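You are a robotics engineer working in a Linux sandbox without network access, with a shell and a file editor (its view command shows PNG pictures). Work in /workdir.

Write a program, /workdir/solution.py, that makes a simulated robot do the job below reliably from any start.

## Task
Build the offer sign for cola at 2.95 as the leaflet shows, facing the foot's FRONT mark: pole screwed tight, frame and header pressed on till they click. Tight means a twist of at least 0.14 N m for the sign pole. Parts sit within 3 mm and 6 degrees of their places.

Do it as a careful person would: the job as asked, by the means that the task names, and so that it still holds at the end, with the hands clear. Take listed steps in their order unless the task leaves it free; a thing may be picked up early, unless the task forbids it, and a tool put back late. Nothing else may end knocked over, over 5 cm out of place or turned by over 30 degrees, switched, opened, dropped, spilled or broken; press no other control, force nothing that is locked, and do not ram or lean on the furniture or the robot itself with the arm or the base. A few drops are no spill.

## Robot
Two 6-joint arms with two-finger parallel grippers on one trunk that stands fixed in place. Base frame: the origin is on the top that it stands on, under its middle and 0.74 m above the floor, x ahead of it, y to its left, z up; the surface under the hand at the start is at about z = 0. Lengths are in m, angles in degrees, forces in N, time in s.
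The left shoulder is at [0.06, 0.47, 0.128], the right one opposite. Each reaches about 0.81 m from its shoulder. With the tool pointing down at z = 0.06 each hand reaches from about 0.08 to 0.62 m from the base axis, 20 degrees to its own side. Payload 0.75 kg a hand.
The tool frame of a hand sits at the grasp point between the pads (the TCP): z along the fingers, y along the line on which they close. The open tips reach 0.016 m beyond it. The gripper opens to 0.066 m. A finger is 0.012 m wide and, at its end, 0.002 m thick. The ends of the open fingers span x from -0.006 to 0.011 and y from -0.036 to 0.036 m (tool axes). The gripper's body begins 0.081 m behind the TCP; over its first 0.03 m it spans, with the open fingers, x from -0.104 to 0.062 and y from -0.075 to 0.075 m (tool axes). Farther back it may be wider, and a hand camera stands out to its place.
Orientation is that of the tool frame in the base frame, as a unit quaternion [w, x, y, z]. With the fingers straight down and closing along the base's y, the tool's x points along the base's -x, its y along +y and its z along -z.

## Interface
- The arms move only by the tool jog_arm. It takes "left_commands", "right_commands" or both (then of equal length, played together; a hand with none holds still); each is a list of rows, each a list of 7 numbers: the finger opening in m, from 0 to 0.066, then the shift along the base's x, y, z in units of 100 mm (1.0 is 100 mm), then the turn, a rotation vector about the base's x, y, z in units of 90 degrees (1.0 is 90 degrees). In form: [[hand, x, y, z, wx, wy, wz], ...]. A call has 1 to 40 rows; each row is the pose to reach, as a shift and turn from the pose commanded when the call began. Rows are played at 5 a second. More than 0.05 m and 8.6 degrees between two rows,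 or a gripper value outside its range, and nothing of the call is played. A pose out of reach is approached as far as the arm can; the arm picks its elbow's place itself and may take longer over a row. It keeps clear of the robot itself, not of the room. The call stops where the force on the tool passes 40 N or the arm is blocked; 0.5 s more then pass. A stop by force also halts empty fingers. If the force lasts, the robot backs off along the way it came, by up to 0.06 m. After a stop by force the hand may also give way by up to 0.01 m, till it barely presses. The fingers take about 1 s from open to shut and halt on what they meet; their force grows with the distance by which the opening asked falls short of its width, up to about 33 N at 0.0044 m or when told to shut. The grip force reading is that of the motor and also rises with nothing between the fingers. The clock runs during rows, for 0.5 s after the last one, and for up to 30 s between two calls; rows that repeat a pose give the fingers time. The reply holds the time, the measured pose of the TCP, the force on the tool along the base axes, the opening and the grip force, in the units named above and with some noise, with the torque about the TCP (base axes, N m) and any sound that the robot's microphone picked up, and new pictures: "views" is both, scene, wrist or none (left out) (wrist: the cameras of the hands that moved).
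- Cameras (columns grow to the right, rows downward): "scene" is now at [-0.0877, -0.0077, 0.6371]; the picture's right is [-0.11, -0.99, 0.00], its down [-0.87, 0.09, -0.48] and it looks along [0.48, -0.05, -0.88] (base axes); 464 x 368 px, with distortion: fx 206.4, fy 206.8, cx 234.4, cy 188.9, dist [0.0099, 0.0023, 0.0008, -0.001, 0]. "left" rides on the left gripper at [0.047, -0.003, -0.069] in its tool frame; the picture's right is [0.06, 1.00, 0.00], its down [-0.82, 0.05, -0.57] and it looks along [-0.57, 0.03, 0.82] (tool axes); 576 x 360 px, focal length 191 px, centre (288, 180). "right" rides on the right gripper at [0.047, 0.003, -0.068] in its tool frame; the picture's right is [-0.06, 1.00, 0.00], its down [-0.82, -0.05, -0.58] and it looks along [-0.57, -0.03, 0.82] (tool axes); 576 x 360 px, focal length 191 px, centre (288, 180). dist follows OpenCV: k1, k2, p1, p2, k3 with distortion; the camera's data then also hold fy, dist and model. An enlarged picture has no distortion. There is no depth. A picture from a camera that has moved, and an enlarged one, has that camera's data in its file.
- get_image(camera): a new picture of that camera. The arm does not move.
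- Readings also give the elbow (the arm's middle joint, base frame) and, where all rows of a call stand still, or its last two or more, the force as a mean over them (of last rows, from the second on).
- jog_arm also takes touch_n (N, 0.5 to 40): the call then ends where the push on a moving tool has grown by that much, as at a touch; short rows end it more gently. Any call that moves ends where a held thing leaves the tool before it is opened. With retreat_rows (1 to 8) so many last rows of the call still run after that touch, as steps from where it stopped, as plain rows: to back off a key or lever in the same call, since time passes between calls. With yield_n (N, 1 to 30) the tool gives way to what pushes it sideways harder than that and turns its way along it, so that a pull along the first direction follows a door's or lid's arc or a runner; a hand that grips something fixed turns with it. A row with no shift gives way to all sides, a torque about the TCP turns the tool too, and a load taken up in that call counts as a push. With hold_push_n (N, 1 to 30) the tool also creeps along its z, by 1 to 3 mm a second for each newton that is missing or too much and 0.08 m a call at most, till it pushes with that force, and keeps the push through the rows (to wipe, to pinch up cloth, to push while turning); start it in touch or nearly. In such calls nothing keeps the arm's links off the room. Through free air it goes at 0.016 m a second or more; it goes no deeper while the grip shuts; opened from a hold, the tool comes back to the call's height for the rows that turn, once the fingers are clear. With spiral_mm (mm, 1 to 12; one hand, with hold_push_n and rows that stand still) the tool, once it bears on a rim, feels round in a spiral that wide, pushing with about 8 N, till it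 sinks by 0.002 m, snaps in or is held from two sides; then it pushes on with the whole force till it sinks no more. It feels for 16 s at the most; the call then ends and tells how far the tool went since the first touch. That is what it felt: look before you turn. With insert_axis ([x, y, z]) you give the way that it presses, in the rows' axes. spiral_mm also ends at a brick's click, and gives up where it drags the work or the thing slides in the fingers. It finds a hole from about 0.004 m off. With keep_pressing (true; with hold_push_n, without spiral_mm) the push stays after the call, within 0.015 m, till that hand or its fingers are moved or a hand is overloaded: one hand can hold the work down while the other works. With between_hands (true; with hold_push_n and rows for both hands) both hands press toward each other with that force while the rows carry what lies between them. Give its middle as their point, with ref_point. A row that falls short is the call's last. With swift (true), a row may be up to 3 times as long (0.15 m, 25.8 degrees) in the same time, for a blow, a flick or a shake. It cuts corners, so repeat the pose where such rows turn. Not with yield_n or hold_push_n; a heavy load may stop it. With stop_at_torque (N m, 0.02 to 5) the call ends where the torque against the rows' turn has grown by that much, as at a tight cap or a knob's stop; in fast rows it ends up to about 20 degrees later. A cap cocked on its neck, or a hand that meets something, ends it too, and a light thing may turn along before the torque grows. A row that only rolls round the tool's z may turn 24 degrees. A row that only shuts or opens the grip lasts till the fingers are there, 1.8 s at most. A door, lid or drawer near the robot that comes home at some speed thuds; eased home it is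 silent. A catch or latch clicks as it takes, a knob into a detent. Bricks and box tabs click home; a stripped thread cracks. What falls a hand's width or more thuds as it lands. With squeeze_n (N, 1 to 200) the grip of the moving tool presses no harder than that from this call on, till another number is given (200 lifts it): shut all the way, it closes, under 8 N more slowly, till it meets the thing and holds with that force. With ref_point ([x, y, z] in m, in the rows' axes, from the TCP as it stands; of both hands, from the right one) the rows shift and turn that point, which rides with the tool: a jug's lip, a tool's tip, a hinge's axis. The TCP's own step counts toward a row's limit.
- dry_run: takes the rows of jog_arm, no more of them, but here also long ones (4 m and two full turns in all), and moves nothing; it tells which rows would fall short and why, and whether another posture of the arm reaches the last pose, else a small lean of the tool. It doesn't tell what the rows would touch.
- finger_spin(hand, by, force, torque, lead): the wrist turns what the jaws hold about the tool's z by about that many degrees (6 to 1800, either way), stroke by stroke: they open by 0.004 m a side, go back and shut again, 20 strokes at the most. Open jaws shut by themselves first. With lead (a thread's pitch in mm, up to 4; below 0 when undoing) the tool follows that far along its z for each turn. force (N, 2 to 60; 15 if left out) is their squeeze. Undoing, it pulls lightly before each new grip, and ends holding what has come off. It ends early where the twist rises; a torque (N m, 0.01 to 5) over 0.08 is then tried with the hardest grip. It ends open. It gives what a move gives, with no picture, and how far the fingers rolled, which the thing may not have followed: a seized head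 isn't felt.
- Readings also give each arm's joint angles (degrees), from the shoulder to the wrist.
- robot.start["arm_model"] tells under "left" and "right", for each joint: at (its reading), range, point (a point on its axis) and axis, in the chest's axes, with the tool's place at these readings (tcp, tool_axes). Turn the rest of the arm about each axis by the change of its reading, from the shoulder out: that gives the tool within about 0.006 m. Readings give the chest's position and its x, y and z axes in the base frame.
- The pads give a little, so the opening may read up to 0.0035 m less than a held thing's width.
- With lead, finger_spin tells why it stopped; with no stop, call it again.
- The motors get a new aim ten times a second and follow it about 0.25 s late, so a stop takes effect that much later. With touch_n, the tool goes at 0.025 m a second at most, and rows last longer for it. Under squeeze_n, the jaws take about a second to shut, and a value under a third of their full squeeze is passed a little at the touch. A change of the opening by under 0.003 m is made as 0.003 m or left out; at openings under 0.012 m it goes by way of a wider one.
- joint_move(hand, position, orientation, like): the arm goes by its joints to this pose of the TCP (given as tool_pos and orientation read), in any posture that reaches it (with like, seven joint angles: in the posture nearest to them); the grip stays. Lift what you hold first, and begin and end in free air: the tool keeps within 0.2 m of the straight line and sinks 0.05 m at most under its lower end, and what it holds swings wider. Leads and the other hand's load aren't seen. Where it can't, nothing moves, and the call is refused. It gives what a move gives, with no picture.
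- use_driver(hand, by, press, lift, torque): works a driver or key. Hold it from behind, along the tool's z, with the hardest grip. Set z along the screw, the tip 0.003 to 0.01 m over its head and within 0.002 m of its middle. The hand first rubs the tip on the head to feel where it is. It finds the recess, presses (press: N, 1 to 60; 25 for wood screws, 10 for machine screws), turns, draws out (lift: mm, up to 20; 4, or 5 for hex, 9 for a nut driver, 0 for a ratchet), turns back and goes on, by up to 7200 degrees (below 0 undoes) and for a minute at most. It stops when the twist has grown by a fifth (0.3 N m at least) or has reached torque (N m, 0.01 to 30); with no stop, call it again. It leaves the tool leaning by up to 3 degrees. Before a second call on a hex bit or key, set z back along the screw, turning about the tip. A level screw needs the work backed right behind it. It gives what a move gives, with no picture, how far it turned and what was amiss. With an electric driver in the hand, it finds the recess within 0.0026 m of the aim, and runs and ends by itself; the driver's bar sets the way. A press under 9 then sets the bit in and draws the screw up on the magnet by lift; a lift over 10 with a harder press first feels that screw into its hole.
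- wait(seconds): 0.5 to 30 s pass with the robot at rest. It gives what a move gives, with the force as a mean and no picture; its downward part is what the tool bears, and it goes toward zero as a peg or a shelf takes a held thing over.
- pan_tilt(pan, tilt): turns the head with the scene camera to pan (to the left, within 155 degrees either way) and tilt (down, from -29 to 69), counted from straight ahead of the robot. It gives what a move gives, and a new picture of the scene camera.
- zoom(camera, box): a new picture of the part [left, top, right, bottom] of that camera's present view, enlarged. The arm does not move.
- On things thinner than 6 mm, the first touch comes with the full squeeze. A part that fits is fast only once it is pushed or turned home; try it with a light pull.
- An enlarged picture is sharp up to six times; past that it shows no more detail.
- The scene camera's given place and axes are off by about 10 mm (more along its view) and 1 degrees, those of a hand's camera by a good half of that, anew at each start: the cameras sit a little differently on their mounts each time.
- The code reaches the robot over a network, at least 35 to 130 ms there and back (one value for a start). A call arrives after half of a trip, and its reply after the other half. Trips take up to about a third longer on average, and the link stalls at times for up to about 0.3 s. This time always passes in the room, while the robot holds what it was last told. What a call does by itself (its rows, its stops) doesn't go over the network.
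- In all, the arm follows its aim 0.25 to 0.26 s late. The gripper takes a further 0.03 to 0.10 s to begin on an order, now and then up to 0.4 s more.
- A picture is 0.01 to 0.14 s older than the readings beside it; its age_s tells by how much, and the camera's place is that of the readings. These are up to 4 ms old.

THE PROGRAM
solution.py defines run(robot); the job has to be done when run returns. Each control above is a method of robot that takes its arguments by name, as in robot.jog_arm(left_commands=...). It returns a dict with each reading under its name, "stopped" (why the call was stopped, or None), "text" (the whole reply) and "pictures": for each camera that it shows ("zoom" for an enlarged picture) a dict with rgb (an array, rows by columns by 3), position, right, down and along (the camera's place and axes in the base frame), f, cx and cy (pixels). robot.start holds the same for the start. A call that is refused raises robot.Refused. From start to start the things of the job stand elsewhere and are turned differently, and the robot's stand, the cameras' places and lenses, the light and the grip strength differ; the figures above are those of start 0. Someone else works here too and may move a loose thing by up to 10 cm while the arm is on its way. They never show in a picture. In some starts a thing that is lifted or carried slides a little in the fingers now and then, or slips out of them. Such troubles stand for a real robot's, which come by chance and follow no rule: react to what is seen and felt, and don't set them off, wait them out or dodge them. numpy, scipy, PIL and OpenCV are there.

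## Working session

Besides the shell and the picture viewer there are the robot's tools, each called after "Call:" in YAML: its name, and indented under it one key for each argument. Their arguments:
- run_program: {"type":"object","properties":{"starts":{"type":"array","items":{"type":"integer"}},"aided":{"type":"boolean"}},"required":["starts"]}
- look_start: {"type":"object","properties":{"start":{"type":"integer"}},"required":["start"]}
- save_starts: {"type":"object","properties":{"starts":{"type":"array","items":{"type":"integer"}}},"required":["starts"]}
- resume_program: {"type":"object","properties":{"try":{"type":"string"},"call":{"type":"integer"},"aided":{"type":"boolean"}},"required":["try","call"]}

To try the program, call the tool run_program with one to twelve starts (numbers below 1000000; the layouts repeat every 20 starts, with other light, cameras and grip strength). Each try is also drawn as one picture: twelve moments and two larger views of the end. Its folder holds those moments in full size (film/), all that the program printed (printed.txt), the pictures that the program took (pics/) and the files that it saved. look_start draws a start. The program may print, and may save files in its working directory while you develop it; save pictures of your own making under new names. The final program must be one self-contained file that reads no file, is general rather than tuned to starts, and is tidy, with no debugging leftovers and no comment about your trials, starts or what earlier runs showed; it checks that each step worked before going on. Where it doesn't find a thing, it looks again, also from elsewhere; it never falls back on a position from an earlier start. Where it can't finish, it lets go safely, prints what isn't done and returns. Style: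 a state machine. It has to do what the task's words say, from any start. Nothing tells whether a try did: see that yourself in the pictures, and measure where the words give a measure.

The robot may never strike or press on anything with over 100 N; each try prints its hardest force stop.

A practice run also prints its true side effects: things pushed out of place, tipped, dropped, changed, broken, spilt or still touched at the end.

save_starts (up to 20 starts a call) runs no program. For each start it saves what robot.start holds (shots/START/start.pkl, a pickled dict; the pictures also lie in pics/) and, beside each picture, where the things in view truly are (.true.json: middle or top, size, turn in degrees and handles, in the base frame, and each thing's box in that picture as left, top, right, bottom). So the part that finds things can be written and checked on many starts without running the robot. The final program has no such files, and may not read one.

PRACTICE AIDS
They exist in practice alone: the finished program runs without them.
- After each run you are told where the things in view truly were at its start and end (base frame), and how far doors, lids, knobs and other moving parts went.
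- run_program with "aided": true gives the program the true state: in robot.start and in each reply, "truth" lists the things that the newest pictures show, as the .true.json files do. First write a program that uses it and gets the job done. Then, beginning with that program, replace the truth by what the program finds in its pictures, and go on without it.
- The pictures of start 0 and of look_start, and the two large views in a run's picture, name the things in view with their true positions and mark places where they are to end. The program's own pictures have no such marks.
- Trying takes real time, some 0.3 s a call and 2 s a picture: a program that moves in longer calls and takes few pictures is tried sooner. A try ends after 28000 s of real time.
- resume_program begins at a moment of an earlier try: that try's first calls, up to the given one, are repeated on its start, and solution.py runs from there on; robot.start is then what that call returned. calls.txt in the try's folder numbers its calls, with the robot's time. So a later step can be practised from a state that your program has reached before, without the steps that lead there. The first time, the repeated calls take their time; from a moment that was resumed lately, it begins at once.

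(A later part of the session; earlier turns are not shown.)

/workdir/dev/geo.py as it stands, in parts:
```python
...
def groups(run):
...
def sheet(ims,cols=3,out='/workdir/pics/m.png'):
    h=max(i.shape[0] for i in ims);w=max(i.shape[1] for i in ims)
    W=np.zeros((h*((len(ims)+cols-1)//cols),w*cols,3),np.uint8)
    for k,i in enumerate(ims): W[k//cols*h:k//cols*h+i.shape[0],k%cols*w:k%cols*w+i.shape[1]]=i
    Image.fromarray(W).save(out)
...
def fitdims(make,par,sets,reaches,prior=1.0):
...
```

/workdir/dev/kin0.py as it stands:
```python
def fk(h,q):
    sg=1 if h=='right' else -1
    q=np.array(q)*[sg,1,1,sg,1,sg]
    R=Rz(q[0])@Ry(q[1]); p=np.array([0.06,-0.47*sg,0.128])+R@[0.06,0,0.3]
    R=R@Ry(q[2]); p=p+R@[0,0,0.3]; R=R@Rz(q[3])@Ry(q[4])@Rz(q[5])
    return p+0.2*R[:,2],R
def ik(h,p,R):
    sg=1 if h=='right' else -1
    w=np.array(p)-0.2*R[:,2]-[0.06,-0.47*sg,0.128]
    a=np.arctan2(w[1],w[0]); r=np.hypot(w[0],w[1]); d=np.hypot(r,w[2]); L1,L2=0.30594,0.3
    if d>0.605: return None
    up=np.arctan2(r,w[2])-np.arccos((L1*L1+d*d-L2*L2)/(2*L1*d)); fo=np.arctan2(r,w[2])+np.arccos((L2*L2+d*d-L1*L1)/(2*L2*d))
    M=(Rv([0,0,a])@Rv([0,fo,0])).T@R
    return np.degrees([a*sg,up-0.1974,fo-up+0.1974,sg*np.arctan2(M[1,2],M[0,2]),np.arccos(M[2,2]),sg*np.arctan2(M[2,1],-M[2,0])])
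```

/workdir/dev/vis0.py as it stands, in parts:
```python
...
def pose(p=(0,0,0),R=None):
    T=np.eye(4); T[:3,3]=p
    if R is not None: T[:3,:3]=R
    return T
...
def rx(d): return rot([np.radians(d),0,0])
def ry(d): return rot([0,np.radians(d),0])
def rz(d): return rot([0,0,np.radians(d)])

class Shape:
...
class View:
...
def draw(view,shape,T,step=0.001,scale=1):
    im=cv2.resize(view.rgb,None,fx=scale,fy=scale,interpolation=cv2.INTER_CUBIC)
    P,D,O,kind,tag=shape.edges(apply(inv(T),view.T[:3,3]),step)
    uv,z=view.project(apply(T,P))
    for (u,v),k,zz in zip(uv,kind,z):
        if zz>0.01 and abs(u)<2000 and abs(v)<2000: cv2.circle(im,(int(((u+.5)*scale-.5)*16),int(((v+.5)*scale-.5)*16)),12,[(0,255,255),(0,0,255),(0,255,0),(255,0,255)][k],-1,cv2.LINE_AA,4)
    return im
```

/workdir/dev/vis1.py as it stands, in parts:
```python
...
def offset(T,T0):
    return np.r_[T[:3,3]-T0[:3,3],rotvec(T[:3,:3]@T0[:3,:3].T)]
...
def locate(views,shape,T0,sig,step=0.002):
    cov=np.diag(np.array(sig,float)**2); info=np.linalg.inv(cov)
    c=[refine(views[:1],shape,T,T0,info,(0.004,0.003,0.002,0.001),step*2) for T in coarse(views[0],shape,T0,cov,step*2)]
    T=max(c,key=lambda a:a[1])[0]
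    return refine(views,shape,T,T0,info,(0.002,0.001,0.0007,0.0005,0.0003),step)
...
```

```bash
cd /workdir; python3 - <<'EOF'
import pickle,numpy as np
exec(open('dev/base.py').read());exec(open('dev/kin0.py').read())
st,log=pickle.load(open('runs/007_start11/log.pkl','rb'))
l0=log[2][3]
for i,(n,k,r,last,dt) in enumerate(log[3:]):
    if i<48 or 96<=i<120:
        if i%24==0: print('--');c=np.zeros(3);l0=log[2+i][3]
        c=c+np.array(k['right_commands'][-1][1:4])*100
        print(c.round(1),((np.array(last['right_tool_pos'])-l0['right_tool_pos'])*1000).round(1),np.array(last['right_joint angles'])[[0,1,3,4,5,6]],last['right_force'],last['right_torque'])
EOF
```

```text
--
[-0.3  0.1 -0. ] [0.1 0.  0. ] [68.  32.4 49.8 -0.1 97.9 68.2] [-1.2, -5.6, -1.5] [0.02, 0.02, 0.01]
[-0.6  0.3 -0. ] [-0.4  0.3  0. ] [68.1 32.4 49.8 -0.1 97.9 68.3] [-0.8, -2.3, -1.9] [-0.01, 0.03, 0.01]
[-1.   0.4 -0. ] [-0.5  0.4  0. ] [68.1 32.4 49.8 -0.1 97.9 68.3] [-0.7, -2.7, -0.4] [-0.02, 0.01, 0.02]
[-1.3  0.5  0. ] [ 0.   1.7 -0.2] [68.1 32.4 49.8 -0.1 97.4 68.3] [1.5, 2.8, 1.0] [-0.15, -0.01, 0.01]
[-1.6  0.6  0. ] [-1.   2.3 -0.4] [68.1 32.4 49.8  0.1 97.4 68.3] [0.2, -1.4, -0.1] [0.06, -0.09, -0.01]
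[-1.9  0.8  0. ] [-1.1  2.3 -0.5] [68.1 32.4 49.8  0.1 97.4 68.3] [0.1, -1.1, -1.2] [0.04, -0.07, 0.01]
[-2.2  0.9  0. ] [-1.1  2.3 -0.5] [68.1 32.4 49.8  0.1 97.4 68.3] [0.1, -1.9, -0.3] [0.09, -0.07, -0.01]
[-2.6  1.   0. ] [-1.1  2.3 -0.6] [68.1 32.5 49.8  0.1 97.4 68.3] [-1.0, -0.8, 0.9] [0.03, -0.03, 0.0]
[-2.9  1.2  0. ] [-2.   2.6 -0.5] [68.1 32.5 49.8  0.4 97.4 68.3] [-1.5, -1.3, -0.4] [0.06, -0.07, -0.02]
[-3.2  1.3  0. ] [-2.   2.6 -0.5] [68.1 32.5 49.8  0.4 97.4 68.3] [-1.1, -0.6, -1.0] [0.09, -0.07, -0.02]
[-2.9  1.2  0. ] [-2.   2.6 -0.6] [68.1 32.5 49.8  0.4 97.4 68.3] [0.6, -1.1, 0.1] [0.06, -0.04, 0.02]
[-2.6  1.   0. ] [-2.1  2.6 -0.6] [68.1 32.5 49.8  0.5 97.4 68.3] [-0.4, -0.7, -0.8] [0.08, -0.06, 0.0]
[-2.2  0.9  0. ] [-2.1  2.6 -0.7] [68.1 32.5 49.8  0.5 97.4 68.3] [0.4, 0.9, 0.5] [-0.02, -0.04, 0.03]
[-1.9  0.8  0. ] [-2.2  2.2 -0.7] [68.1 32.5 49.8  0.5 97.6 68.3] [-1.6, -4.1, -2.1] [0.05, -0.08, 0.01]
[-1.6  0.6  0. ] [-2.2  2.2 -0.8] [68.1 32.5 49.8  0.5 97.6 68.3] [-0.1, -1.3, -0.7] [0.01, 0.01, -0.01]
[-1.3  0.5  0. ] [-2.2  2.3 -0.7] [68.1 32.5 49.8  0.5 97.6 68.3] [-2.3, -5.6, -1.8] [0.06, 0.03, 0.02]
[-1.   0.4 -0. ] [-0.6  2.5 -0.7] [68.1 32.5 49.8  0.1 97.3 68.3] [1.2, 2.8, 1.9] [-0.11, 0.07, 0.02]
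[-0.6  0.3 -0. ] [-0.6  2.5 -0.8] [68.1 32.5 49.8  0.  97.3 68.3] [1.5, 2.8, 1.5] [-0.06, 0.06, 0.01]
[-0.3  0.1 -0. ] [-0.6  2.4 -1. ] [68.1 32.5 49.9  0.  97.3 68.3] [1.2, 3.2, 2.1] [-0.09, 0.08, 0.0]
[ 0. -0.  0.] [-0.6  2.4 -1.1] [68.1 32.5 49.9  0.  97.3 68.3] [0.7, 2.0, 1.3] [-0.08, 0.07, -0.01]
[ 0.3 -0.1  0. ] [ 0.6  0.7 -1.2] [68.1 32.5 49.9 -0.5 97.6 68.3] [-2.0, -6.5, -2.9] [0.11, -0.01, 0.04]
[ 0.6 -0.3  0. ] [ 0.6  0.8 -1.2] [68.1 32.5 49.9 -0.5 97.6 68.3] [-2.6, -3.5, -0.8] [0.0, -0.03, 0.0]
[ 1.  -0.4  0. ] [ 0.6  0.9 -1.1] [68.1 32.5 49.8 -0.5 97.6 68.3] [-1.9, -4.0, -2.0] [0.08, -0.07, 0.02]
[ 1.3 -0.5  0. ] [ 0.6  0.9 -1. ] [68.1 32.5 49.8 -0.5 97.6 68.3] [-1.5, -4.4, -1.9] [0.05, -0.02, 0.01]
--
[-0.1 -0.3  0. ] [ 0.  -0.2  0. ] [68.1 32.6 49.8 -0.5 97.7 68.3] [-2.8, -6.3, -2.7] [0.09, -0.04, 0.02]
[-0.3 -0.6  0. ] [ 0.  -0.1  0.1] [68.1 32.6 49.7 -0.5 97.7 68.3] [-2.2, -6.4, -3.5] [0.13, -0.04, 0.04]
[-0.4 -1.   0. ] [ 0.1 -0.1  0.1] [68.1 32.6 49.7 -0.5 97.7 68.3] [0.7, -0.9, 1.4] [0.0, 0.03, -0.02]
[-0.5 -1.3  0. ] [-0.1 -1.7  1.1] [68.1 32.6 49.5 -0.6 98.4 68.3] [-2.7, -7.4, -2.8] [0.12, -0.02, 0.01]
[-0.7 -1.6  0. ] [-0.1 -1.7  1.2] [68.1 32.6 49.5 -0.7 98.4 68.3] [-2.9, -5.9, -2.1] [0.12, 0.0, -0.02]
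[-0.8 -1.9  0. ] [ 0.  -1.7  1.3] [68.1 32.6 49.4 -0.7 98.4 68.3] [-1.6, -3.7, -1.0] [0.09, 0.02, 0.01]
[-0.9 -2.3  0. ] [ 0.  -1.6  1.3] [68.1 32.6 49.4 -0.7 98.4 68.3] [-1.6, -3.6, -1.7] [0.11, -0.01, 0.02]
[-1.  -2.6  0. ] [ 0.1 -1.7  0.2] [68.1 32.6 49.6 -0.7 98.2 68.3] [1.9, 3.2, 1.7] [-0.1, 0.06, 0.06]
[-1.2 -2.9  0. ] [ 0.1 -1.8  0.1] [68.1 32.6 49.7 -0.7 98.2 68.3] [1.3, 3.7, 1.4] [-0.1, 0.05, -0.01]
[-1.3 -3.2  0. ] [-0.4 -3.4  0.9] [68.1 32.6 49.5 -0.8 98.9 68.3] [-1.9, -7.7, -2.4] [0.08, -0.02, 0.06]
[-1.2 -2.9  0. ] [-0.3 -3.4  0.9] [68.1 32.6 49.4 -0.8 98.9 68.3] [-2.4, -5.9, -3.3] [0.08, -0.01, 0.0]
[-1.  -2.6  0. ] [-0.2 -2.4  1.4] [68.2 32.9 49.  -0.8 99.1 68.3] [-2.1, -6.3, -2.3] [0.08, 0.01, 0.0]
[-0.9 -2.3  0. ] [ 0.1 -0.7  0.2] [68.2 32.9 49.2 -0.7 98.4 68.3] [0.6, 3.7, 2.8] [-0.16, -0.01, 0.0]
[-0.8 -1.9  0. ] [ 0.1 -0.8 -0.2] [68.2 32.9 49.3 -0.7 98.4 68.3] [1.0, 4.4, 1.7] [-0.11, 0.03, -0.03]
[-0.7 -1.6  0. ] [ 0.1 -0.8 -0.3] [68.2 32.9 49.3 -0.7 98.4 68.3] [-1.4, -2.0, -1.2] [0.02, -0.05, 0.02]
[-0.5 -1.3  0. ] [ 0.1 -0.7 -0.2] [68.2 32.9 49.2 -0.7 98.4 68.3] [-1.9, -4.4, -1.4] [0.08, -0.07, 0.02]
[-0.4 -1.   0. ] [ 0.1 -0.7 -0.2] [68.2 32.9 49.2 -0.7 98.4 68.3] [-1.4, -4.5, -2.3] [0.05, -0.06, -0.02]
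[-0.3 -0.6  0. ] [ 0.4  0.3 -0.1] [68.2 32.9 49.2 -0.7 98.1 68.3] [1.3, 2.7, 2.5] [-0.15, 0.0, 0.02]
[-0.1 -0.3  0. ] [ 0.4  0.3 -0.2] [68.2 32.9 49.3 -0.6 98.1 68.3] [0.9, 1.5, 2.3] [-0.09, 0.0, 0.03]
[0. 0. 0.] [ 0.4  0.3 -0.2] [68.2 32.9 49.2 -0.6 98.1 68.3] [-1.2, -2.1, -1.0] [-0.01, -0.03, -0.07]
[ 0.1  0.3 -0. ] [ 0.4  0.4 -0.2] [68.2 32.9 49.2 -0.6 98.1 68.3] [-2.0, -2.5, -0.2] [-0.03, 0.0, -0.03]
[ 0.3  0.6 -0. ] [ 0.7  0.8 -0.2] [68.2 32.9 49.2 -0.6 97.9 68.3] [-0.8, -2.3, -0.4] [-0.13, 0.03, -0.02]
[ 0.4  1.  -0. ] [ 0.9  1.2 -0.3] [68.2 32.9 49.2 -0.6 97.8 68.3] [0.7, 2.0, 1.3] [-0.12, -0.01, 0.01]
[0.5 1.3 0. ] [ 0.9  1.2 -0.3] [68.2 32.9 49.2 -0.6 97.8 68.3] [-1.3, -2.8, -0.4] [-0.04, -0.02, -0.04]
--
[-0.2 -0.4 -0.8] [ 0.2 -0.1  0. ] [67.9 32.9 49.4 -0.6 97.5 67.5] [-0.4, 2.1, 0.8] [-0.04, 0.06, 0.01]
[-0.3 -0.8 -1.6] [ 0.1  0.1 -0.9] [67.9 32.9 49.6 -0.6 97.3 67.5] [1.2, 4.8, 2.8] [-0.07, 0.07, 0.0]
[-0.5 -1.2 -2.3] [ 0.2 -0.7 -2.4] [67.9 32.9 49.9 -0.6 97.3 67.5] [2.1, 3.7, 2.4] [-0.08, 0.02, -0.01]
[-0.6 -1.6 -3.1] [ 0.1 -0.8 -2.5] [67.9 32.9 50.  -0.6 97.3 67.5] [2.2, 4.9, 2.4] [-0.09, 0.05, 0.01]
[-0.8 -1.9 -3.9] [-0.5 -1.5 -4.1] [67.9 32.9 50.3 -0.6 97.3 67.5] [2.6, 4.0, 2.8] [-0.08, 0.04, 0.0]
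[-1.  -2.3 -4.7] [-0.5 -1.6 -4.1] [67.9 32.9 50.3 -0.6 97.3 67.5] [1.5, 2.9, 1.3] [0.03, -0.01, 0.0]
[-1.1 -2.7 -5.4] [-0.6 -2.2 -5.6] [67.9 32.9 50.6 -0.6 97.2 67.5] [1.8, 4.6, 2.2] [-0.13, 0.02, -0.01]
[-1.3 -3.1 -6.2] [-0.7 -2.3 -5.9] [67.9 32.9 50.7 -0.6 97.2 67.5] [2.3, 4.4, 2.1] [-0.01, 0.01, -0.01]
[-1.5 -3.5 -7. ] [-0.9 -3.  -7.5] [67.8 32.9 51.  -0.6 97.1 67.5] [1.8, 5.9, 2.6] [-0.1, 0.03, 0.02]
[-1.6 -3.9 -7.7] [-1.  -3.2 -7.6] [67.8 32.9 51.  -0.6 97.1 67.5] [0.9, 3.0, 0.2] [0.08, -0.03, 0.0]
[-1.5 -3.5 -7. ] [-1.  -3.5 -7.6] [67.8 32.9 51.  -0.6 97.3 67.5] [-1.6, -2.5, -0.8] [0.1, -0.05, -0.02]
[-1.3 -3.1 -6.2] [-1.  -3.5 -7.5] [67.8 32.9 51.  -0.6 97.3 67.5] [-0.8, -1.8, -1.0] [0.09, -0.03, 0.0]
[-1.1 -2.7 -5.4] [-0.7 -3.9 -7.4] [67.8 32.9 51.  -0.8 97.4 67.5] [-0.6, -2.7, -0.6] [-0.09, 0.1, -0.02]
[-1.  -2.3 -4.7] [-0.6 -3.8 -7.3] [67.9 32.9 51.  -0.8 97.4 67.5] [-1.1, -3.0, -0.7] [-0.05, 0.08, 0.03]
[-0.8 -1.9 -3.9] [-0.1 -2.8 -4.6] [67.9 32.9 50.4 -0.8 97.5 67.5] [-1.9, -3.0, -1.5] [-0.04, -0.03, 0.03]
[-0.6 -1.6 -3.1] [-0.3 -2.2 -3.5] [67.9 32.9 50.2 -0.7 97.5 67.5] [-2.7, -5.0, -1.9] [0.1, -0.07, 0.02]
[-0.5 -1.2 -2.3] [-0.5 -2.  -3.5] [67.9 32.9 50.2 -0.6 97.5 67.5] [-2.4, -3.4, -2.1] [-0.01, -0.04, -0.01]
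[-0.3 -0.8 -1.6] [-0.3 -1.7 -3. ] [67.9 32.9 50.1 -0.6 97.4 67.5] [-0.1, -0.6, -0.6] [-0.05, 0.03, -0.04]
[-0.2 -0.4 -0.8] [ 0.  -1.  -2.7] [67.9 32.9 50.1 -0.7 97.2 67.5] [-0.4, -1.0, -1.0] [0.01, -0.03, -0.01]
[ 0.  0. -0.] [ 0.2 -1.2 -2.1] [67.9 32.9 49.9 -0.7 97.4 67.5] [-1.6, -4.3, -2.9] [0.1, -0.09, -0.02]
[0.2 0.4 0.8] [0.3 0.  1.4] [67.9 32.9 49.2 -0.7 97.7 67.5] [-2.3, -5.1, -2.9] [0.01, -0.08, -0.01]
[0.3 0.8 1.6] [0.8 0.2 1.2] [67.8 32.9 49.2 -0.7 97.5 67.5] [-0.8, 0.9, -0.1] [-0.08, 0.12, 0.01]
[0.5 1.1 2.3] [1.  0.4 1.2] [67.8 32.9 49.2 -0.8 97.4 67.5] [-0.3, 0.7, 0.8] [-0.06, 0.07, 0.02]
[0.6 1.5 3.1] [1.1 0.5 1.3] [67.8 32.9 49.2 -0.8 97.4 67.5] [-2.1, -5.2, -1.1] [0.06, -0.01, -0.01]
```

```bash
cd /workdir/dev; cat > g2.py <<'EOF'
from geo import *
from vis1 import *
st,G=groups('004_start0')
G=[g for g in G if any(x[2]=='zoom' for x in g)]
ims=[]
def mh(p): return Shape([(-106,106,-8,8,p['z'],38,0),(-106,106,-8,-p['g'],0,p['z'],.8),(-106,106,p['g'],8,0,p['z'],.8),(-106,-p['e'],-p['g'],p['g'],0,p['z'],.8),(p['e'],106,-p['g'],p['g'],0,p['z'],.8)],tint=(.5,.5,-1))
par=dict(z=10,g=2.5,e=102.3)
vs=[View(x[3]) for x in G[0]]
T0=pose([0.423,0.104,0.008],rz(-89)@rx(-90))@pose([0,0,-0.019])
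T,q,n,H=locate(vs,mh(par),T0,[.008]*3+[.03]*3);print(q,offset(T,T0))
par,sets=fitdims(mh,par,[(vs,T)],(0.002,0.001,0.001,0.0005,0.0003)); print(par)
ims+=[draw(v,mh(par),T) for vs,T in sets for v in vs[1:]]
def mp(p): return Shape(cyls=[(p['rc'],0,p['zc']),(p['rs'],p['zc'],p['zs']),(p['rp'],p['zs'],74)])
par=dict(rc=14.2,zc=18,rs=11,zs=62,rp=3.6)
T0=pose([0.2,0.124,0.013],rz(146)@ry(95))@pose([0,0,-0.037])
sets=[]
for g in G[1:4]:
    vs=[View(x[3]) for x in g]; T,q,n,H=locate(vs[::-1],mp(par),T0,[.007,.007,.004,.02,.02,.03]);print(q,offset(T,T0));sets.append((vs,T))
par,sets=fitdims(mp,par,sets,(0.002,0.001,0.001,0.0005,0.0003)); print(par)
ims+=[draw(v,mp(par),T) for vs,T in sets for v in vs[1:]]
sheet(ims)
EOF
time python3 g2.py
```

```text
0.8890865266837935 [ 0.002  0.002 -0.007  0.031  0.026 -0.031]
{'z': np.float64(12.588428550336117), 'g': np.float64(2.4859642476530603), 'e': np.float64(102.12996117283984)}
0.44784298756991625 [ 0.    -0.001 -0.007 -0.    -0.003 -0.037]
0.4664640819954694 [-0.002 -0.    -0.006 -0.004 -0.008 -0.032]
0.44624163609095574 [ 0.006 -0.001 -0.002 -0.001 -0.004 -0.037]
{'rc': np.float64(14.802673493483276), 'zc': np.float64(18.125788693979736), 'rs': np.float64(11.285046098929888), 'zs': np.float64(61.93198752302292), 'rp': np.float64(2.175633788383615)}
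real	0m2.896s
user	0m4.122s
sys	0m0.107s
```

View /workdir/pics/m.png

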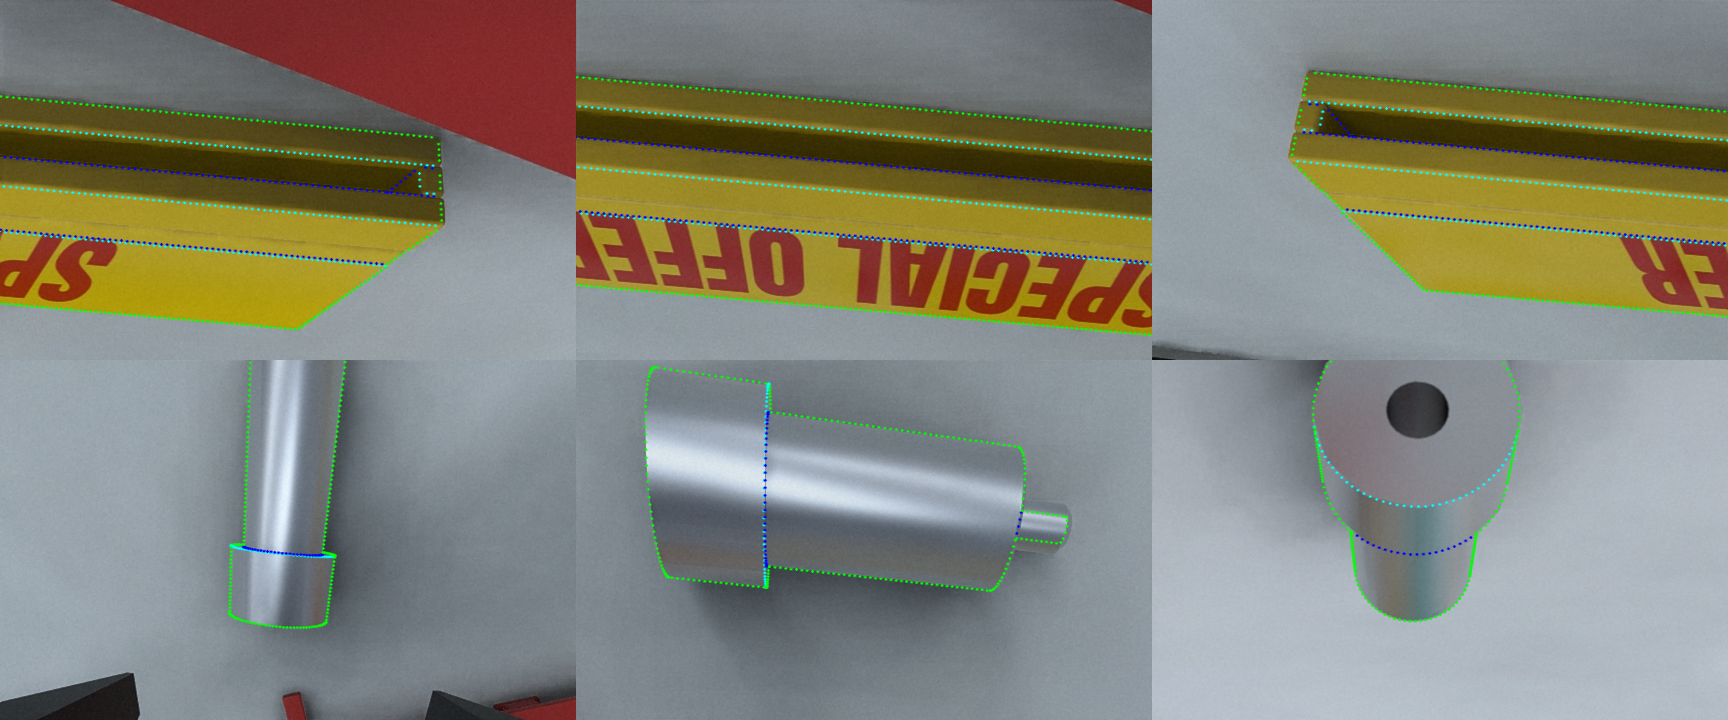

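```bash
cd /workdir; ls; ls dev runs; wc -l dev/*.py; cat dev/base.py dev/kin0.py
```

```text
dev
pics
runs
shots
solution.py
start0
dev:
base.py
e1.py
e2.py
e3.py
e4.py
e5.py
err_005_start0.pkl
err_005_start11.pkl
err_005_start3.pkl
g1.py
g2.py
g3.py
g4.py
g5.py
g6.py
g7.py
g8.py
geo.py
kin0.py
mont.py
vis0.py
vis1.py

runs:
002_start0
003_start2
004_start0
005_start0
005_start11
005_start3
006_start11
007_start11
007_start20
   49 dev/base.py
   15 dev/e1.py
   44 dev/e2.py
   40 dev/e3.py
   29 dev/e4.py
   15 dev/e5.py
   29 dev/g1.py
   21 dev/g2.py
   24 dev/g3.py
   51 dev/g4.py
   31 dev/g5.py
   16 dev/g6.py
   20 dev/g7.py
   28 dev/g8.py
   49 dev/geo.py
   14 dev/kin0.py
   15 dev/mont.py
  153 dev/vis0.py
   60 dev/vis1.py
  703 total
import numpy as np, pickle, time, sys, os
from scipy.spatial.transform import Rotation as Rot
np.set_printoptions(precision=4, suppress=True, linewidth=200)
def q2R(q): return Rot.from_quat([q[1],q[2],q[3],q[0]]).as_matrix()
def rv(R): return Rot.from_matrix(R).as_rotvec()
def Rv(v): return Rot.from_rotvec(v).as_matrix()
def Rz(d): return Rv([0,0,np.radians(d)])
def Ry(d): return Rv([0,np.radians(d),0])
def Rx(d): return Rv([np.radians(d),0,0])
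DOWN=np.diag([-1.,1,-1])
class Bot:
    def __init__(s,robot):
        s.r=robot; s.last=robot.start; s.log=[]; s.grip={'left':0.066,'right':0.066}; s.n=0
        s.truth={t['name']:t for t in robot.start.get('truth',[])}
    def call(s,name,**k):
        t0=time.time()
        r=getattr(s.r,name)(**k); s.n+=1
        if 'left_tool_pos' in r or 'right_tool_pos' in r: s.last={**s.last,**r}
        for t in r.get('truth',[]): s.truth[t['name']]=t
        s.log.append((name,k,r,dict(s.last,pictures=None),time.time()-t0))
        return r
    def save(s):
        pickle.dump((s.r.start,s.log),open('log.pkl','wb'))
    def pose(s,h): return np.array(s.last[h+'_tool_pos']),q2R(s.last[h+'_orientation'])
    def shift(s,h,d,w=(0,0,0),step=0.04,astep=7,hold=0,**k):
        d=np.array(d,float);w=np.array(w,float)
        n=int(max(1,np.ceil(np.linalg.norm(d)/step),np.ceil(np.degrees(np.linalg.norm(w))/astep)))
        rows=[[s.grip[h],*(d*i/n*10),*(w*i/n/(np.pi/2))] for i in range(1,n+1)]
        rows+= [rows[-1]]*hold
        return s.call('jog_arm',**{h+'_commands':[[float(x) for x in r] for r in rows]},**k)
    def goto(s,h,p,R,it=1,**k):
        for _ in range(it):
            p0,R0=s.pose(h)
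            r=s.shift(h,np.array(p)-p0,rv(R@R0.T),**k)
        p0,R0=s.pose(h)
        print('goto',h,'err',(p0-p)*1000,np.degrees(rv(R0@R.T)),r['stopped'],'t',r['t'],'real %.1f'%s.log[-1][-1])
        return r
    def zoom_at(s,cam,P,half,pic=None):
        if pic is None: pic=s.call('get_image',camera=cam)['pictures'][cam]
        d=np.array(P)-pic['position']; z=d@pic['along']
        u=pic['cx']+pic['f']*(d@pic['right'])/z; v=pic['cy']+pic['f']*(d@pic['down'])/z
        H,W=pic['rgb'].shape[:2]
        hw=max(pic['f']*half/z,W/12); hh=hw*H/W
        u=np.clip(u,hw,W-hw);v=np.clip(v,hh,H-hh)
        return s.call('zoom',camera=cam,box=[float(u-hw),float(v-hh),float(u+hw),float(v+hh)])['pictures']['zoom']
CAM={'left':np.array([0.047,-0.003,-0.069]),'right':np.array([0.047,0.003,-0.068])}
LOOK=np.array([-0.57,0,0.82])
def view_pose(h,P,R,dist,dirn=LOOK):
    return np.array(P)-R@(CAM[h]+np.array(dirn)/np.linalg.norm(dirn)*dist)
def fk(h,q):
    sg=1 if h=='right' else -1
    q=np.array(q)*[sg,1,1,sg,1,sg]
    R=Rz(q[0])@Ry(q[1]); p=np.array([0.06,-0.47*sg,0.128])+R@[0.06,0,0.3]
    R=R@Ry(q[2]); p=p+R@[0,0,0.3]; R=R@Rz(q[3])@Ry(q[4])@Rz(q[5])
    return p+0.2*R[:,2],R
def ik(h,p,R):
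    sg=1 if h=='right' else -1
    w=np.array(p)-0.2*R[:,2]-[0.06,-0.47*sg,0.128]
    a=np.arctan2(w[1],w[0]); r=np.hypot(w[0],w[1]); d=np.hypot(r,w[2]); L1,L2=0.30594,0.3
    if d>0.605: return None
    up=np.arctan2(r,w[2])-np.arccos((L1*L1+d*d-L2*L2)/(2*L1*d)); fo=np.arctan2(r,w[2])+np.arccos((L2*L2+d*d-L1*L1)/(2*L2*d))
    M=(Rv([0,0,a])@Rv([0,fo,0])).T@R
    return np.degrees([a*sg,up-0.1974,fo-up+0.1974,sg*np.arctan2(M[1,2],M[0,2]),np.arccos(M[2,2]),sg*np.arctan2(M[2,1],-M[2,0])])
```

```bash
cd /workdir; cat dev/vis0.py dev/vis1.py
```

```text
import numpy as np, cv2
from scipy.spatial.transform import Rotation
MM=0.001
def unit(v):
    v=np.asarray(v,float); return v/np.maximum(np.linalg.norm(v,axis=-1,keepdims=True),1e-12)
def rot(v): return Rotation.from_rotvec(v).as_matrix()
def rotvec(R): return Rotation.from_matrix(R).as_rotvec()
def pose(p=(0,0,0),R=None):
    T=np.eye(4); T[:3,3]=p
    if R is not None: T[:3,:3]=R
    return T
def inv(T): return pose(-T[:3,:3].T@T[:3,3],T[:3,:3].T)
def apply(T,P): return np.asarray(P)@T[:3,:3].T+T[:3,3]
def rx(d): return rot([np.radians(d),0,0])
def ry(d): return rot([0,np.radians(d),0])
def rz(d): return rot([0,0,np.radians(d)])

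class Shape:
    def __init__(s,boxes=(),cyls=(),marks=(),tint=None):
        b=np.array(boxes,float).reshape(-1,7)*MM
        s.lo,s.hi,s.round=b[:,0:6:2],b[:,1:6:2],b[:,6]
        s.cyls=np.array(cyls,float).reshape(-1,3)*MM
        s.marks=marks; s.tint=tint; s.cache={}
    def box_samples(s,step):
        if step not in s.cache:
            rows=[]
            for b,(lo,hi,r) in enumerate(zip(s.lo,s.hi,s.round)):
                for a in range(3):
                    i,j=(a+1)%3,(a+2)%3
                    L=hi[a]-lo[a]-2*r
                    n=max(1,int(round(L/step)))
                    for si in(0,1):
                        for sj in(0,1):
                            F=np.zeros((n,13)); F[:,a]=(r+(np.arange(n)+.5)/n*L)/(hi[a]-lo[a]); F[:,i]=si; F[:,j]=sj
                            F[:,3+a]=1; F[:,6+i]=2*si-1; F[:,9+j]=2*sj-1; F[:,12]=b
                            rows.append(F)
            s.cache[step]=np.vstack(rows) if rows else np.zeros((0,13))
        return s.cache[step]
    def hit(s,eye,P):
        D=P-eye; D=np.where(np.abs(D)<1e-9,1e-9,D)
        best=np.full(len(P),np.inf)
        for lo,hi,r in zip(s.lo,s.hi,s.round):
            a,b=(lo+0.3*r-eye)/D,(hi-0.3*r-eye)/D
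            t0,t1=np.minimum(a,b).max(1),np.maximum(a,b).min(1)
            best=np.where((t0<t1)&(t0>0),np.minimum(best,t0),best)
        for r,z0,z1 in s.cyls:
            A=(D[:,:2]**2).sum(1);B=D[:,:2]@eye[:2];C=eye[:2]@eye[:2]-(r-1e-4)**2
            q=np.sqrt(np.maximum(B*B-A*C,0))
            a,b=(z0+1e-4-eye[2])/D[:,2],(z1-1e-4-eye[2])/D[:,2]
            t0=np.maximum((-B-q)/A,np.minimum(a,b));t1=np.minimum((-B+q)/A,np.maximum(a,b))
            best=np.where((t0<t1)&(t0>0),np.minimum(best,t0),best)
        return best
    def edges(s,eye,step):
        F=s.box_samples(step); b=F[:,12].astype(int)
        T,n1,n2,r=F[:,3:6],F[:,6:9],F[:,9:12],s.round[b][:,None]
        P0=s.lo[b]+F[:,:3]*(s.hi[b]-s.lo[b])
        P=P0-r*(n1+n2)
        V=unit(eye-P); f1,f2=(V*n1).sum(1)>0,(V*n2).sum(1)>0
        O=unit(np.cross(T,V)); O*=np.sign((O*(n1+n2)).sum(1))[:,None]
        both=f1&f2
        P=P+r*np.where(both[:,None],unit(n1+n2),O)
        k=f1|f2
        parts=[(P[k],T[k],O[k],np.where(both,0,1)[k],np.c_[b,F[:,:3]][k])]
        for ci,(r,z0,z1) in enumerate(s.cyls):
            n=max(12,int(2*np.pi*r/step)); a=(np.arange(n)+.5)*2*np.pi/n
            N=np.c_[np.cos(a),np.sin(a),np.zeros(n)]; T=np.c_[-N[:,1],N[:,0],N[:,2]]
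            for z,sg in((z0,-1),(z1,1)):
                P=N*r+[0,0,z]; V=unit(eye-P); f1,f2=(V*N).sum(1)>0,V[:,2]*sg>0
                O=unit(np.cross(T,V)); O*=np.sign((O*(N+[0,0,sg])).sum(1))[:,None]
                k=f1|f2
                parts.append((P[k],T[k],O[k],np.where(f1&f2,0,1)[k],np.c_[np.full(n,100+ci),N[:,:2],np.full(n,sg>0)][k]))
            d=np.hypot(*eye[:2])
            if d>r:
                n=max(2,int((z1-z0)/step)); fr=(np.arange(n)+.5)/n
                for sg in(-1,1):
                    a=np.arctan2(eye[1],eye[0])+sg*np.arccos(r/d); N=np.tile([np.cos(a),np.sin(a),0],(n,1))
                    parts.append((N*r+np.outer(z0+fr*(z1-z0),[0,0,1]),np.tile([0,0,1.],(n,1)),N,np.ones(n,int),np.c_[np.full(n,100+ci),N[:,:2],fr]))
        for mi,(x0,x1,y0,y1,z) in enumerate(np.array(s.marks,float).reshape(-1,5)*MM):
            for A,B,O,fa,fb in(((x0,y0),(x1,y0),(0,-1),(0,0),(1,0)),((x0,y1),(x1,y1),(0,1),(0,1),(1,1)),((x0,y0),(x0,y1),(-1,0),(0,0),(0,1)),((x1,y0),(x1,y1),(1,0),(1,0),(1,1))):
                A,B=np.array([*A,z]),np.array([*B,z]); n=max(2,int(np.linalg.norm(B-A)/step)); fr=((np.arange(n)+.5)/n)[:,None]
                parts.append((A+fr*(B-A),np.tile(unit(B-A),(n,1)),np.tile([*O,0.],(n,1)),np.full(n,3),np.c_[np.full(n,200+mi),fa+fr*(np.array(fb)-fa),np.zeros(n)]))
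        P,T,O,kind,tag=[np.concatenate(x) for x in zip(*parts)]
        dist=np.linalg.norm(P-eye,axis=1)
        k=(s.hit(eye,P)>1-0.0008/dist)
        P,T,O,kind,tag=P[k],T[k],O[k],kind[k],tag[k]
        kind=np.where((kind==1)&np.isinf(s.hit(eye,P+O*0.0008)),2,kind)
        return P,T,O,kind,tag

class View:
    def __init__(s,pic,T=None):
        s.rgb=pic['rgb']; s.f,s.cx,s.cy=pic['f'],pic['cx'],pic['cy']
        R=np.array([pic['right'],pic['down'],pic['along']],float).T
        U,_,Vt=np.linalg.svd(R)
        s.T=pose(pic['position'],U@Vt) if T is None else T
        s.img=cv2.GaussianBlur(s.rgb.astype(np.float32),(0,0),0.7)
        s.mask=np.ones(s.rgb.shape[:2],np.uint8)
    def project(s,P):
        Q=(P-s.T[:3,3])@s.T[:3,:3]
        return Q[...,:2]/np.maximum(Q[...,2:],1e-3)*s.f+[s.cx-0.5,s.cy-0.5],Q[...,2]

def measure(view,shape,T,reach,step):
    eye=apply(inv(T),view.T[:3,3])
    P,D,O,kind,tag=shape.edges(eye,step)
    Pw=apply(T,P); uv,z=view.project(Pw)
    t=view.project(apply(T,P+D*1e-4))[0]-uv; o=view.project(apply(T,P+O*1e-4))[0]-uv
    fore=np.linalg.norm(t,axis=1)/(1e-4*view.f/np.maximum(z,1e-3))
    t=unit(t); n=np.c_[-t[:,1],t[:,0]]; n*=np.sign((n*o).sum(1))[:,None]
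    H,W=view.mask.shape
    k=(z>0.02)&(uv[:,0]>3)&(uv[:,0]<W-4)&(uv[:,1]>3)&(uv[:,1]<H-4)&(fore>0.1)
    k[k]=view.mask[uv[k,1].astype(int),uv[k,0].astype(int)]>0
    P,uv,z,t,n,kind,tag,fore=[a[k] for a in(P,uv,z,t,n,kind,tag,fore)]
    if not len(P): return None
    px=np.maximum(reach*view.f/z,1.5); L=int(min(np.ceil(px.max()*2)+2,60)); s=np.arange(-L,L+1)
    prof=0
    for a in(-1.5,0,1.5):
        g=(uv[:,None]+s[None,:,None]*n[:,None]+a*t[:,None]).astype(np.float32)
        prof=prof+cv2.remap(view.img,g[...,0],g[...,1],cv2.INTER_LINEAR,borderMode=cv2.BORDER_REPLICATE)/3
    d=np.gradient(prof,axis=1)
    g=np.linalg.norm(d,axis=2)/np.sqrt(3)
    if shape.tint is not None: g=np.where((kind==2)[:,None],np.maximum(-d@np.array(shape.tint,np.float32),0),g)
    g=np.where((kind==3)[:,None],np.maximum(-d.mean(2),0),g)
    peak=np.zeros_like(g); peak[:,1:-1]=np.where((g[:,1:-1]>=g[:,:-2])&(g[:,1:-1]>g[:,2:]),g[:,1:-1],0)
    i=np.clip((peak*np.exp(-0.5*(s/px[:,None])**2)).argmax(1),1,2*L-1); j=np.arange(len(i))
    a,b,c=g[j,i-1],g[j,i],g[j,i+1]
    off=s[i]+np.clip(0.5*(a-c)/np.minimum(a-2*b+c,-1e-6),-.5,.5)
    w=peak[j,i]**2/(peak[j,i]**2+4.0**2)*np.where(kind>=2,1,0.3)*np.minimum(fore,1)
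    return dict(P=P,uv=uv,n=n,off=off,w=w,z=z,px=px,kind=kind,tag=tag,view=view)

def fit(views,shape,T,reaches=(0.008,0.004,0.002,0.001,0.0005,0.0003),step=0.002,sig=(0.02,0.2)):
    for reach in reaches:
        ms=[m for m in(measure(v,shape,T,reach,step) for v in views) if m]
        if not ms: return T,ms
        J=[];r=[];w=[];sc=[]
        for m in ms:
            v=m['view'];Pw=apply(T,m['P']);Q=(Pw-v.T[:3,3])@v.T[:3,:3]
            gq=np.c_[m['n'],-(m['n']*Q[:,:2]).sum(1)/Q[:,2]]*(v.f/Q[:,2:])
            gw=gq@v.T[:3,:3].T
            J.append(np.c_[gw,np.cross(Pw-T[:3,3],gw)]);r.append(m['off']);w.append(m['w']/(1+(0.0002*v.f/m['z'])**2));sc.append(m['px']*0.5)
        J,r,w,sc=map(np.concatenate,(J,r,w,sc))
        x=np.zeros(6)
        for it in range(8):
            ww=w/(1+((r-J@x)/(sc*(2 if it<2 else 1)))**2)**2
            x=np.linalg.solve(J.T@(J*ww[:,None])+np.diag(np.repeat(1/np.array(sig)**2,3)),J.T@(ww*r))
        T=pose(T[:3,3]+x[:3],rot(x[3:])@T[:3,:3])
    return T,[m for m in(measure(v,shape,T,reaches[-1],step) for v in views) if m]

def draw(view,shape,T,step=0.001,scale=1):
    im=cv2.resize(view.rgb,None,fx=scale,fy=scale,interpolation=cv2.INTER_CUBIC)
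    P,D,O,kind,tag=shape.edges(apply(inv(T),view.T[:3,3]),step)
    uv,z=view.project(apply(T,P))
    for (u,v),k,zz in zip(uv,kind,z):
        if zz>0.01 and abs(u)<2000 and abs(v)<2000: cv2.circle(im,(int(((u+.5)*scale-.5)*16),int(((v+.5)*scale-.5)*16)),12,[(0,255,255),(0,0,255),(0,255,0),(255,0,255)][k],-1,cv2.LINE_AA,4)
    return im
from vis0 import *
def offset(T,T0):
    return np.r_[T[:3,3]-T0[:3,3],rotvec(T[:3,:3]@T0[:3,:3].T)]
def moved(T,x): return pose(T[:3,3]+x[:3],rot(x[3:])@T[:3,:3])
def refine(views,shape,T,T0,info,reaches,step):
    for reach in reaches:
        ms=[m for m in(measure(v,shape,T,reach,step) for v in views) if m]
        if not ms: return T,0,0,None
        J=[];r=[];w=[];sc=[]
        for m in ms:
            v=m['view'];Pw=apply(T,m['P']);Q=(Pw-v.T[:3,3])@v.T[:3,:3]
            gw=np.c_[m['n'],-(m['n']*Q[:,:2]).sum(1)/Q[:,2]]*(v.f/Q[:,2:])@v.T[:3,:3].T
            J.append(np.c_[gw,np.cross(Pw-T[:3,3],gw)]);r.append(m['off']);w.append(m['w']/(1+(0.3*m['px'])**2+(0.0002*v.f/m['z'])**2));sc.append(m['px']*0.6)
        J,r,w,sc=map(np.concatenate,(J,r,w,sc))
        e=offset(T,T0);x=np.zeros(6)
        for it in range(8):
            ww=w/(1+((r-J@x)/(sc*(2 if it<2 else 1)))**2)**2
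            H=J.T@(J*ww[:,None])
            x=np.linalg.solve(H+info,J.T@(ww*r)-info@e)
        T=moved(T,x)
    w0=np.concatenate([m['w'] for m in ms]);outer=np.concatenate([m['kind']>=2 for m in ms])
    good=w0/(1+((r-J@x)/sc)**4)
    return T,good[outer].sum()/max(outer.sum(),1),good.sum(),H
def coarse(view,shape,T0,cov,step,n=3000,keep=6):
    P,D,O,kind,tag=shape.edges(apply(inv(T0),view.T[:3,3]),step)
    k=kind>=2; P,D,O,kind=P[k],D[k],O[k],kind[k]
    uv,z=view.project(apply(T0,P)); t=unit(view.project(apply(T0,P+D*1e-4))[0]-uv); nn=np.c_[-t[:,1],t[:,0]]
    nn*=np.sign((nn*(view.project(apply(T0,P+O*1e-4))[0]-uv)).sum(1))[:,None]
    X=np.random.default_rng(0).multivariate_normal(np.zeros(6),cov,n)
    Pr=P@T0[:3,:3].T
    Pw=np.einsum('kij,nj->kni',rot(X[:,3:]),Pr)+(T0[:3,3]+X[:,:3])[:,None]
    U,Z=view.project(Pw); H,W=view.mask.shape
    u,v=np.clip(U[...,0],0,W-1).astype(int),np.clip(U[...,1],0,H-1).astype(int)
    seen=(view.mask[v,u]>0)&(u>0)&(u<W-1)&(v>0)&(v<H-1)
    spread=np.median(np.linalg.norm(U-uv,axis=2)); rad=int(np.clip(spread/8,1,6))
    score=np.zeros(U.shape[:2],np.float32); b=np.round(np.arctan2(nn[:,1],nn[:,0])/(np.pi/6)).astype(int)%12
    for kd in np.unique(kind):
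        signed=kd==3 or shape.tint is not None
        ch=view.img@np.array(shape.tint if kd==2 and signed else(1/3,)*3,np.float32)
        gy,gx=np.gradient(ch); mag=np.hypot(gx,gy)+1e-6
        for i in np.unique(b[kind==kd]):
            c=-(gx*np.cos(i*np.pi/6)+gy*np.sin(i*np.pi/6))/mag
            resp=(((c if signed else np.abs(c))>0.92)*mag**2/(mag**2+25)).astype(np.float32)
            resp=cv2.GaussianBlur(cv2.dilate(resp,np.ones((rad,rad))),(0,0),rad)
            k=(b==i)&(kind==kd); score[:,k]=resp[v[:,k],u[:,k]]
    total=np.where(seen,score,0.15).mean(1)
    return [moved(T0,X[i]) for i in np.argsort(-total)[:keep]]
def locate(views,shape,T0,sig,step=0.002):
    cov=np.diag(np.array(sig,float)**2); info=np.linalg.inv(cov)
    c=[refine(views[:1],shape,T,T0,info,(0.004,0.003,0.002,0.001),step*2) for T in coarse(views[0],shape,T0,cov,step*2)]
    T=max(c,key=lambda a:a[1])[0]
    return refine(views,shape,T,T0,info,(0.002,0.001,0.0007,0.0005,0.0003),step)
FOOT=Shape([(-80,80,-50,50,0,12,2.8)],[(16.6,12,16),(3.75,16,28.4)],[(-30.35,30.35,-44.5,-28.05,12.3)],tint=(-.33,-.33,-.33))
def finger_mask(v,hand,last,margin=0.002):
    from scipy.spatial.transform import Rotation
    q=last[hand+'_orientation']; Tt=pose(last[hand+'_tool_pos'],Rotation.from_quat([*q[1:],q[0]]).as_matrix()); w=last[hand+'_width']/2
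    for s in(-1,1):
        P=np.array([(x,s*(w+y),z) for z,xs,ys in((0.024,(-0.012,0.014),(-0.008,0.010)),(-0.045,(-0.04,0.04),(-0.008,0.03))) for x in xs for y in ys])
        uv,z=v.project(apply(Tt,P))
        cv2.fillConvexPoly(v.mask,cv2.convexHull(np.clip(uv,-1e4,1e4).astype(np.int32)),0)
```

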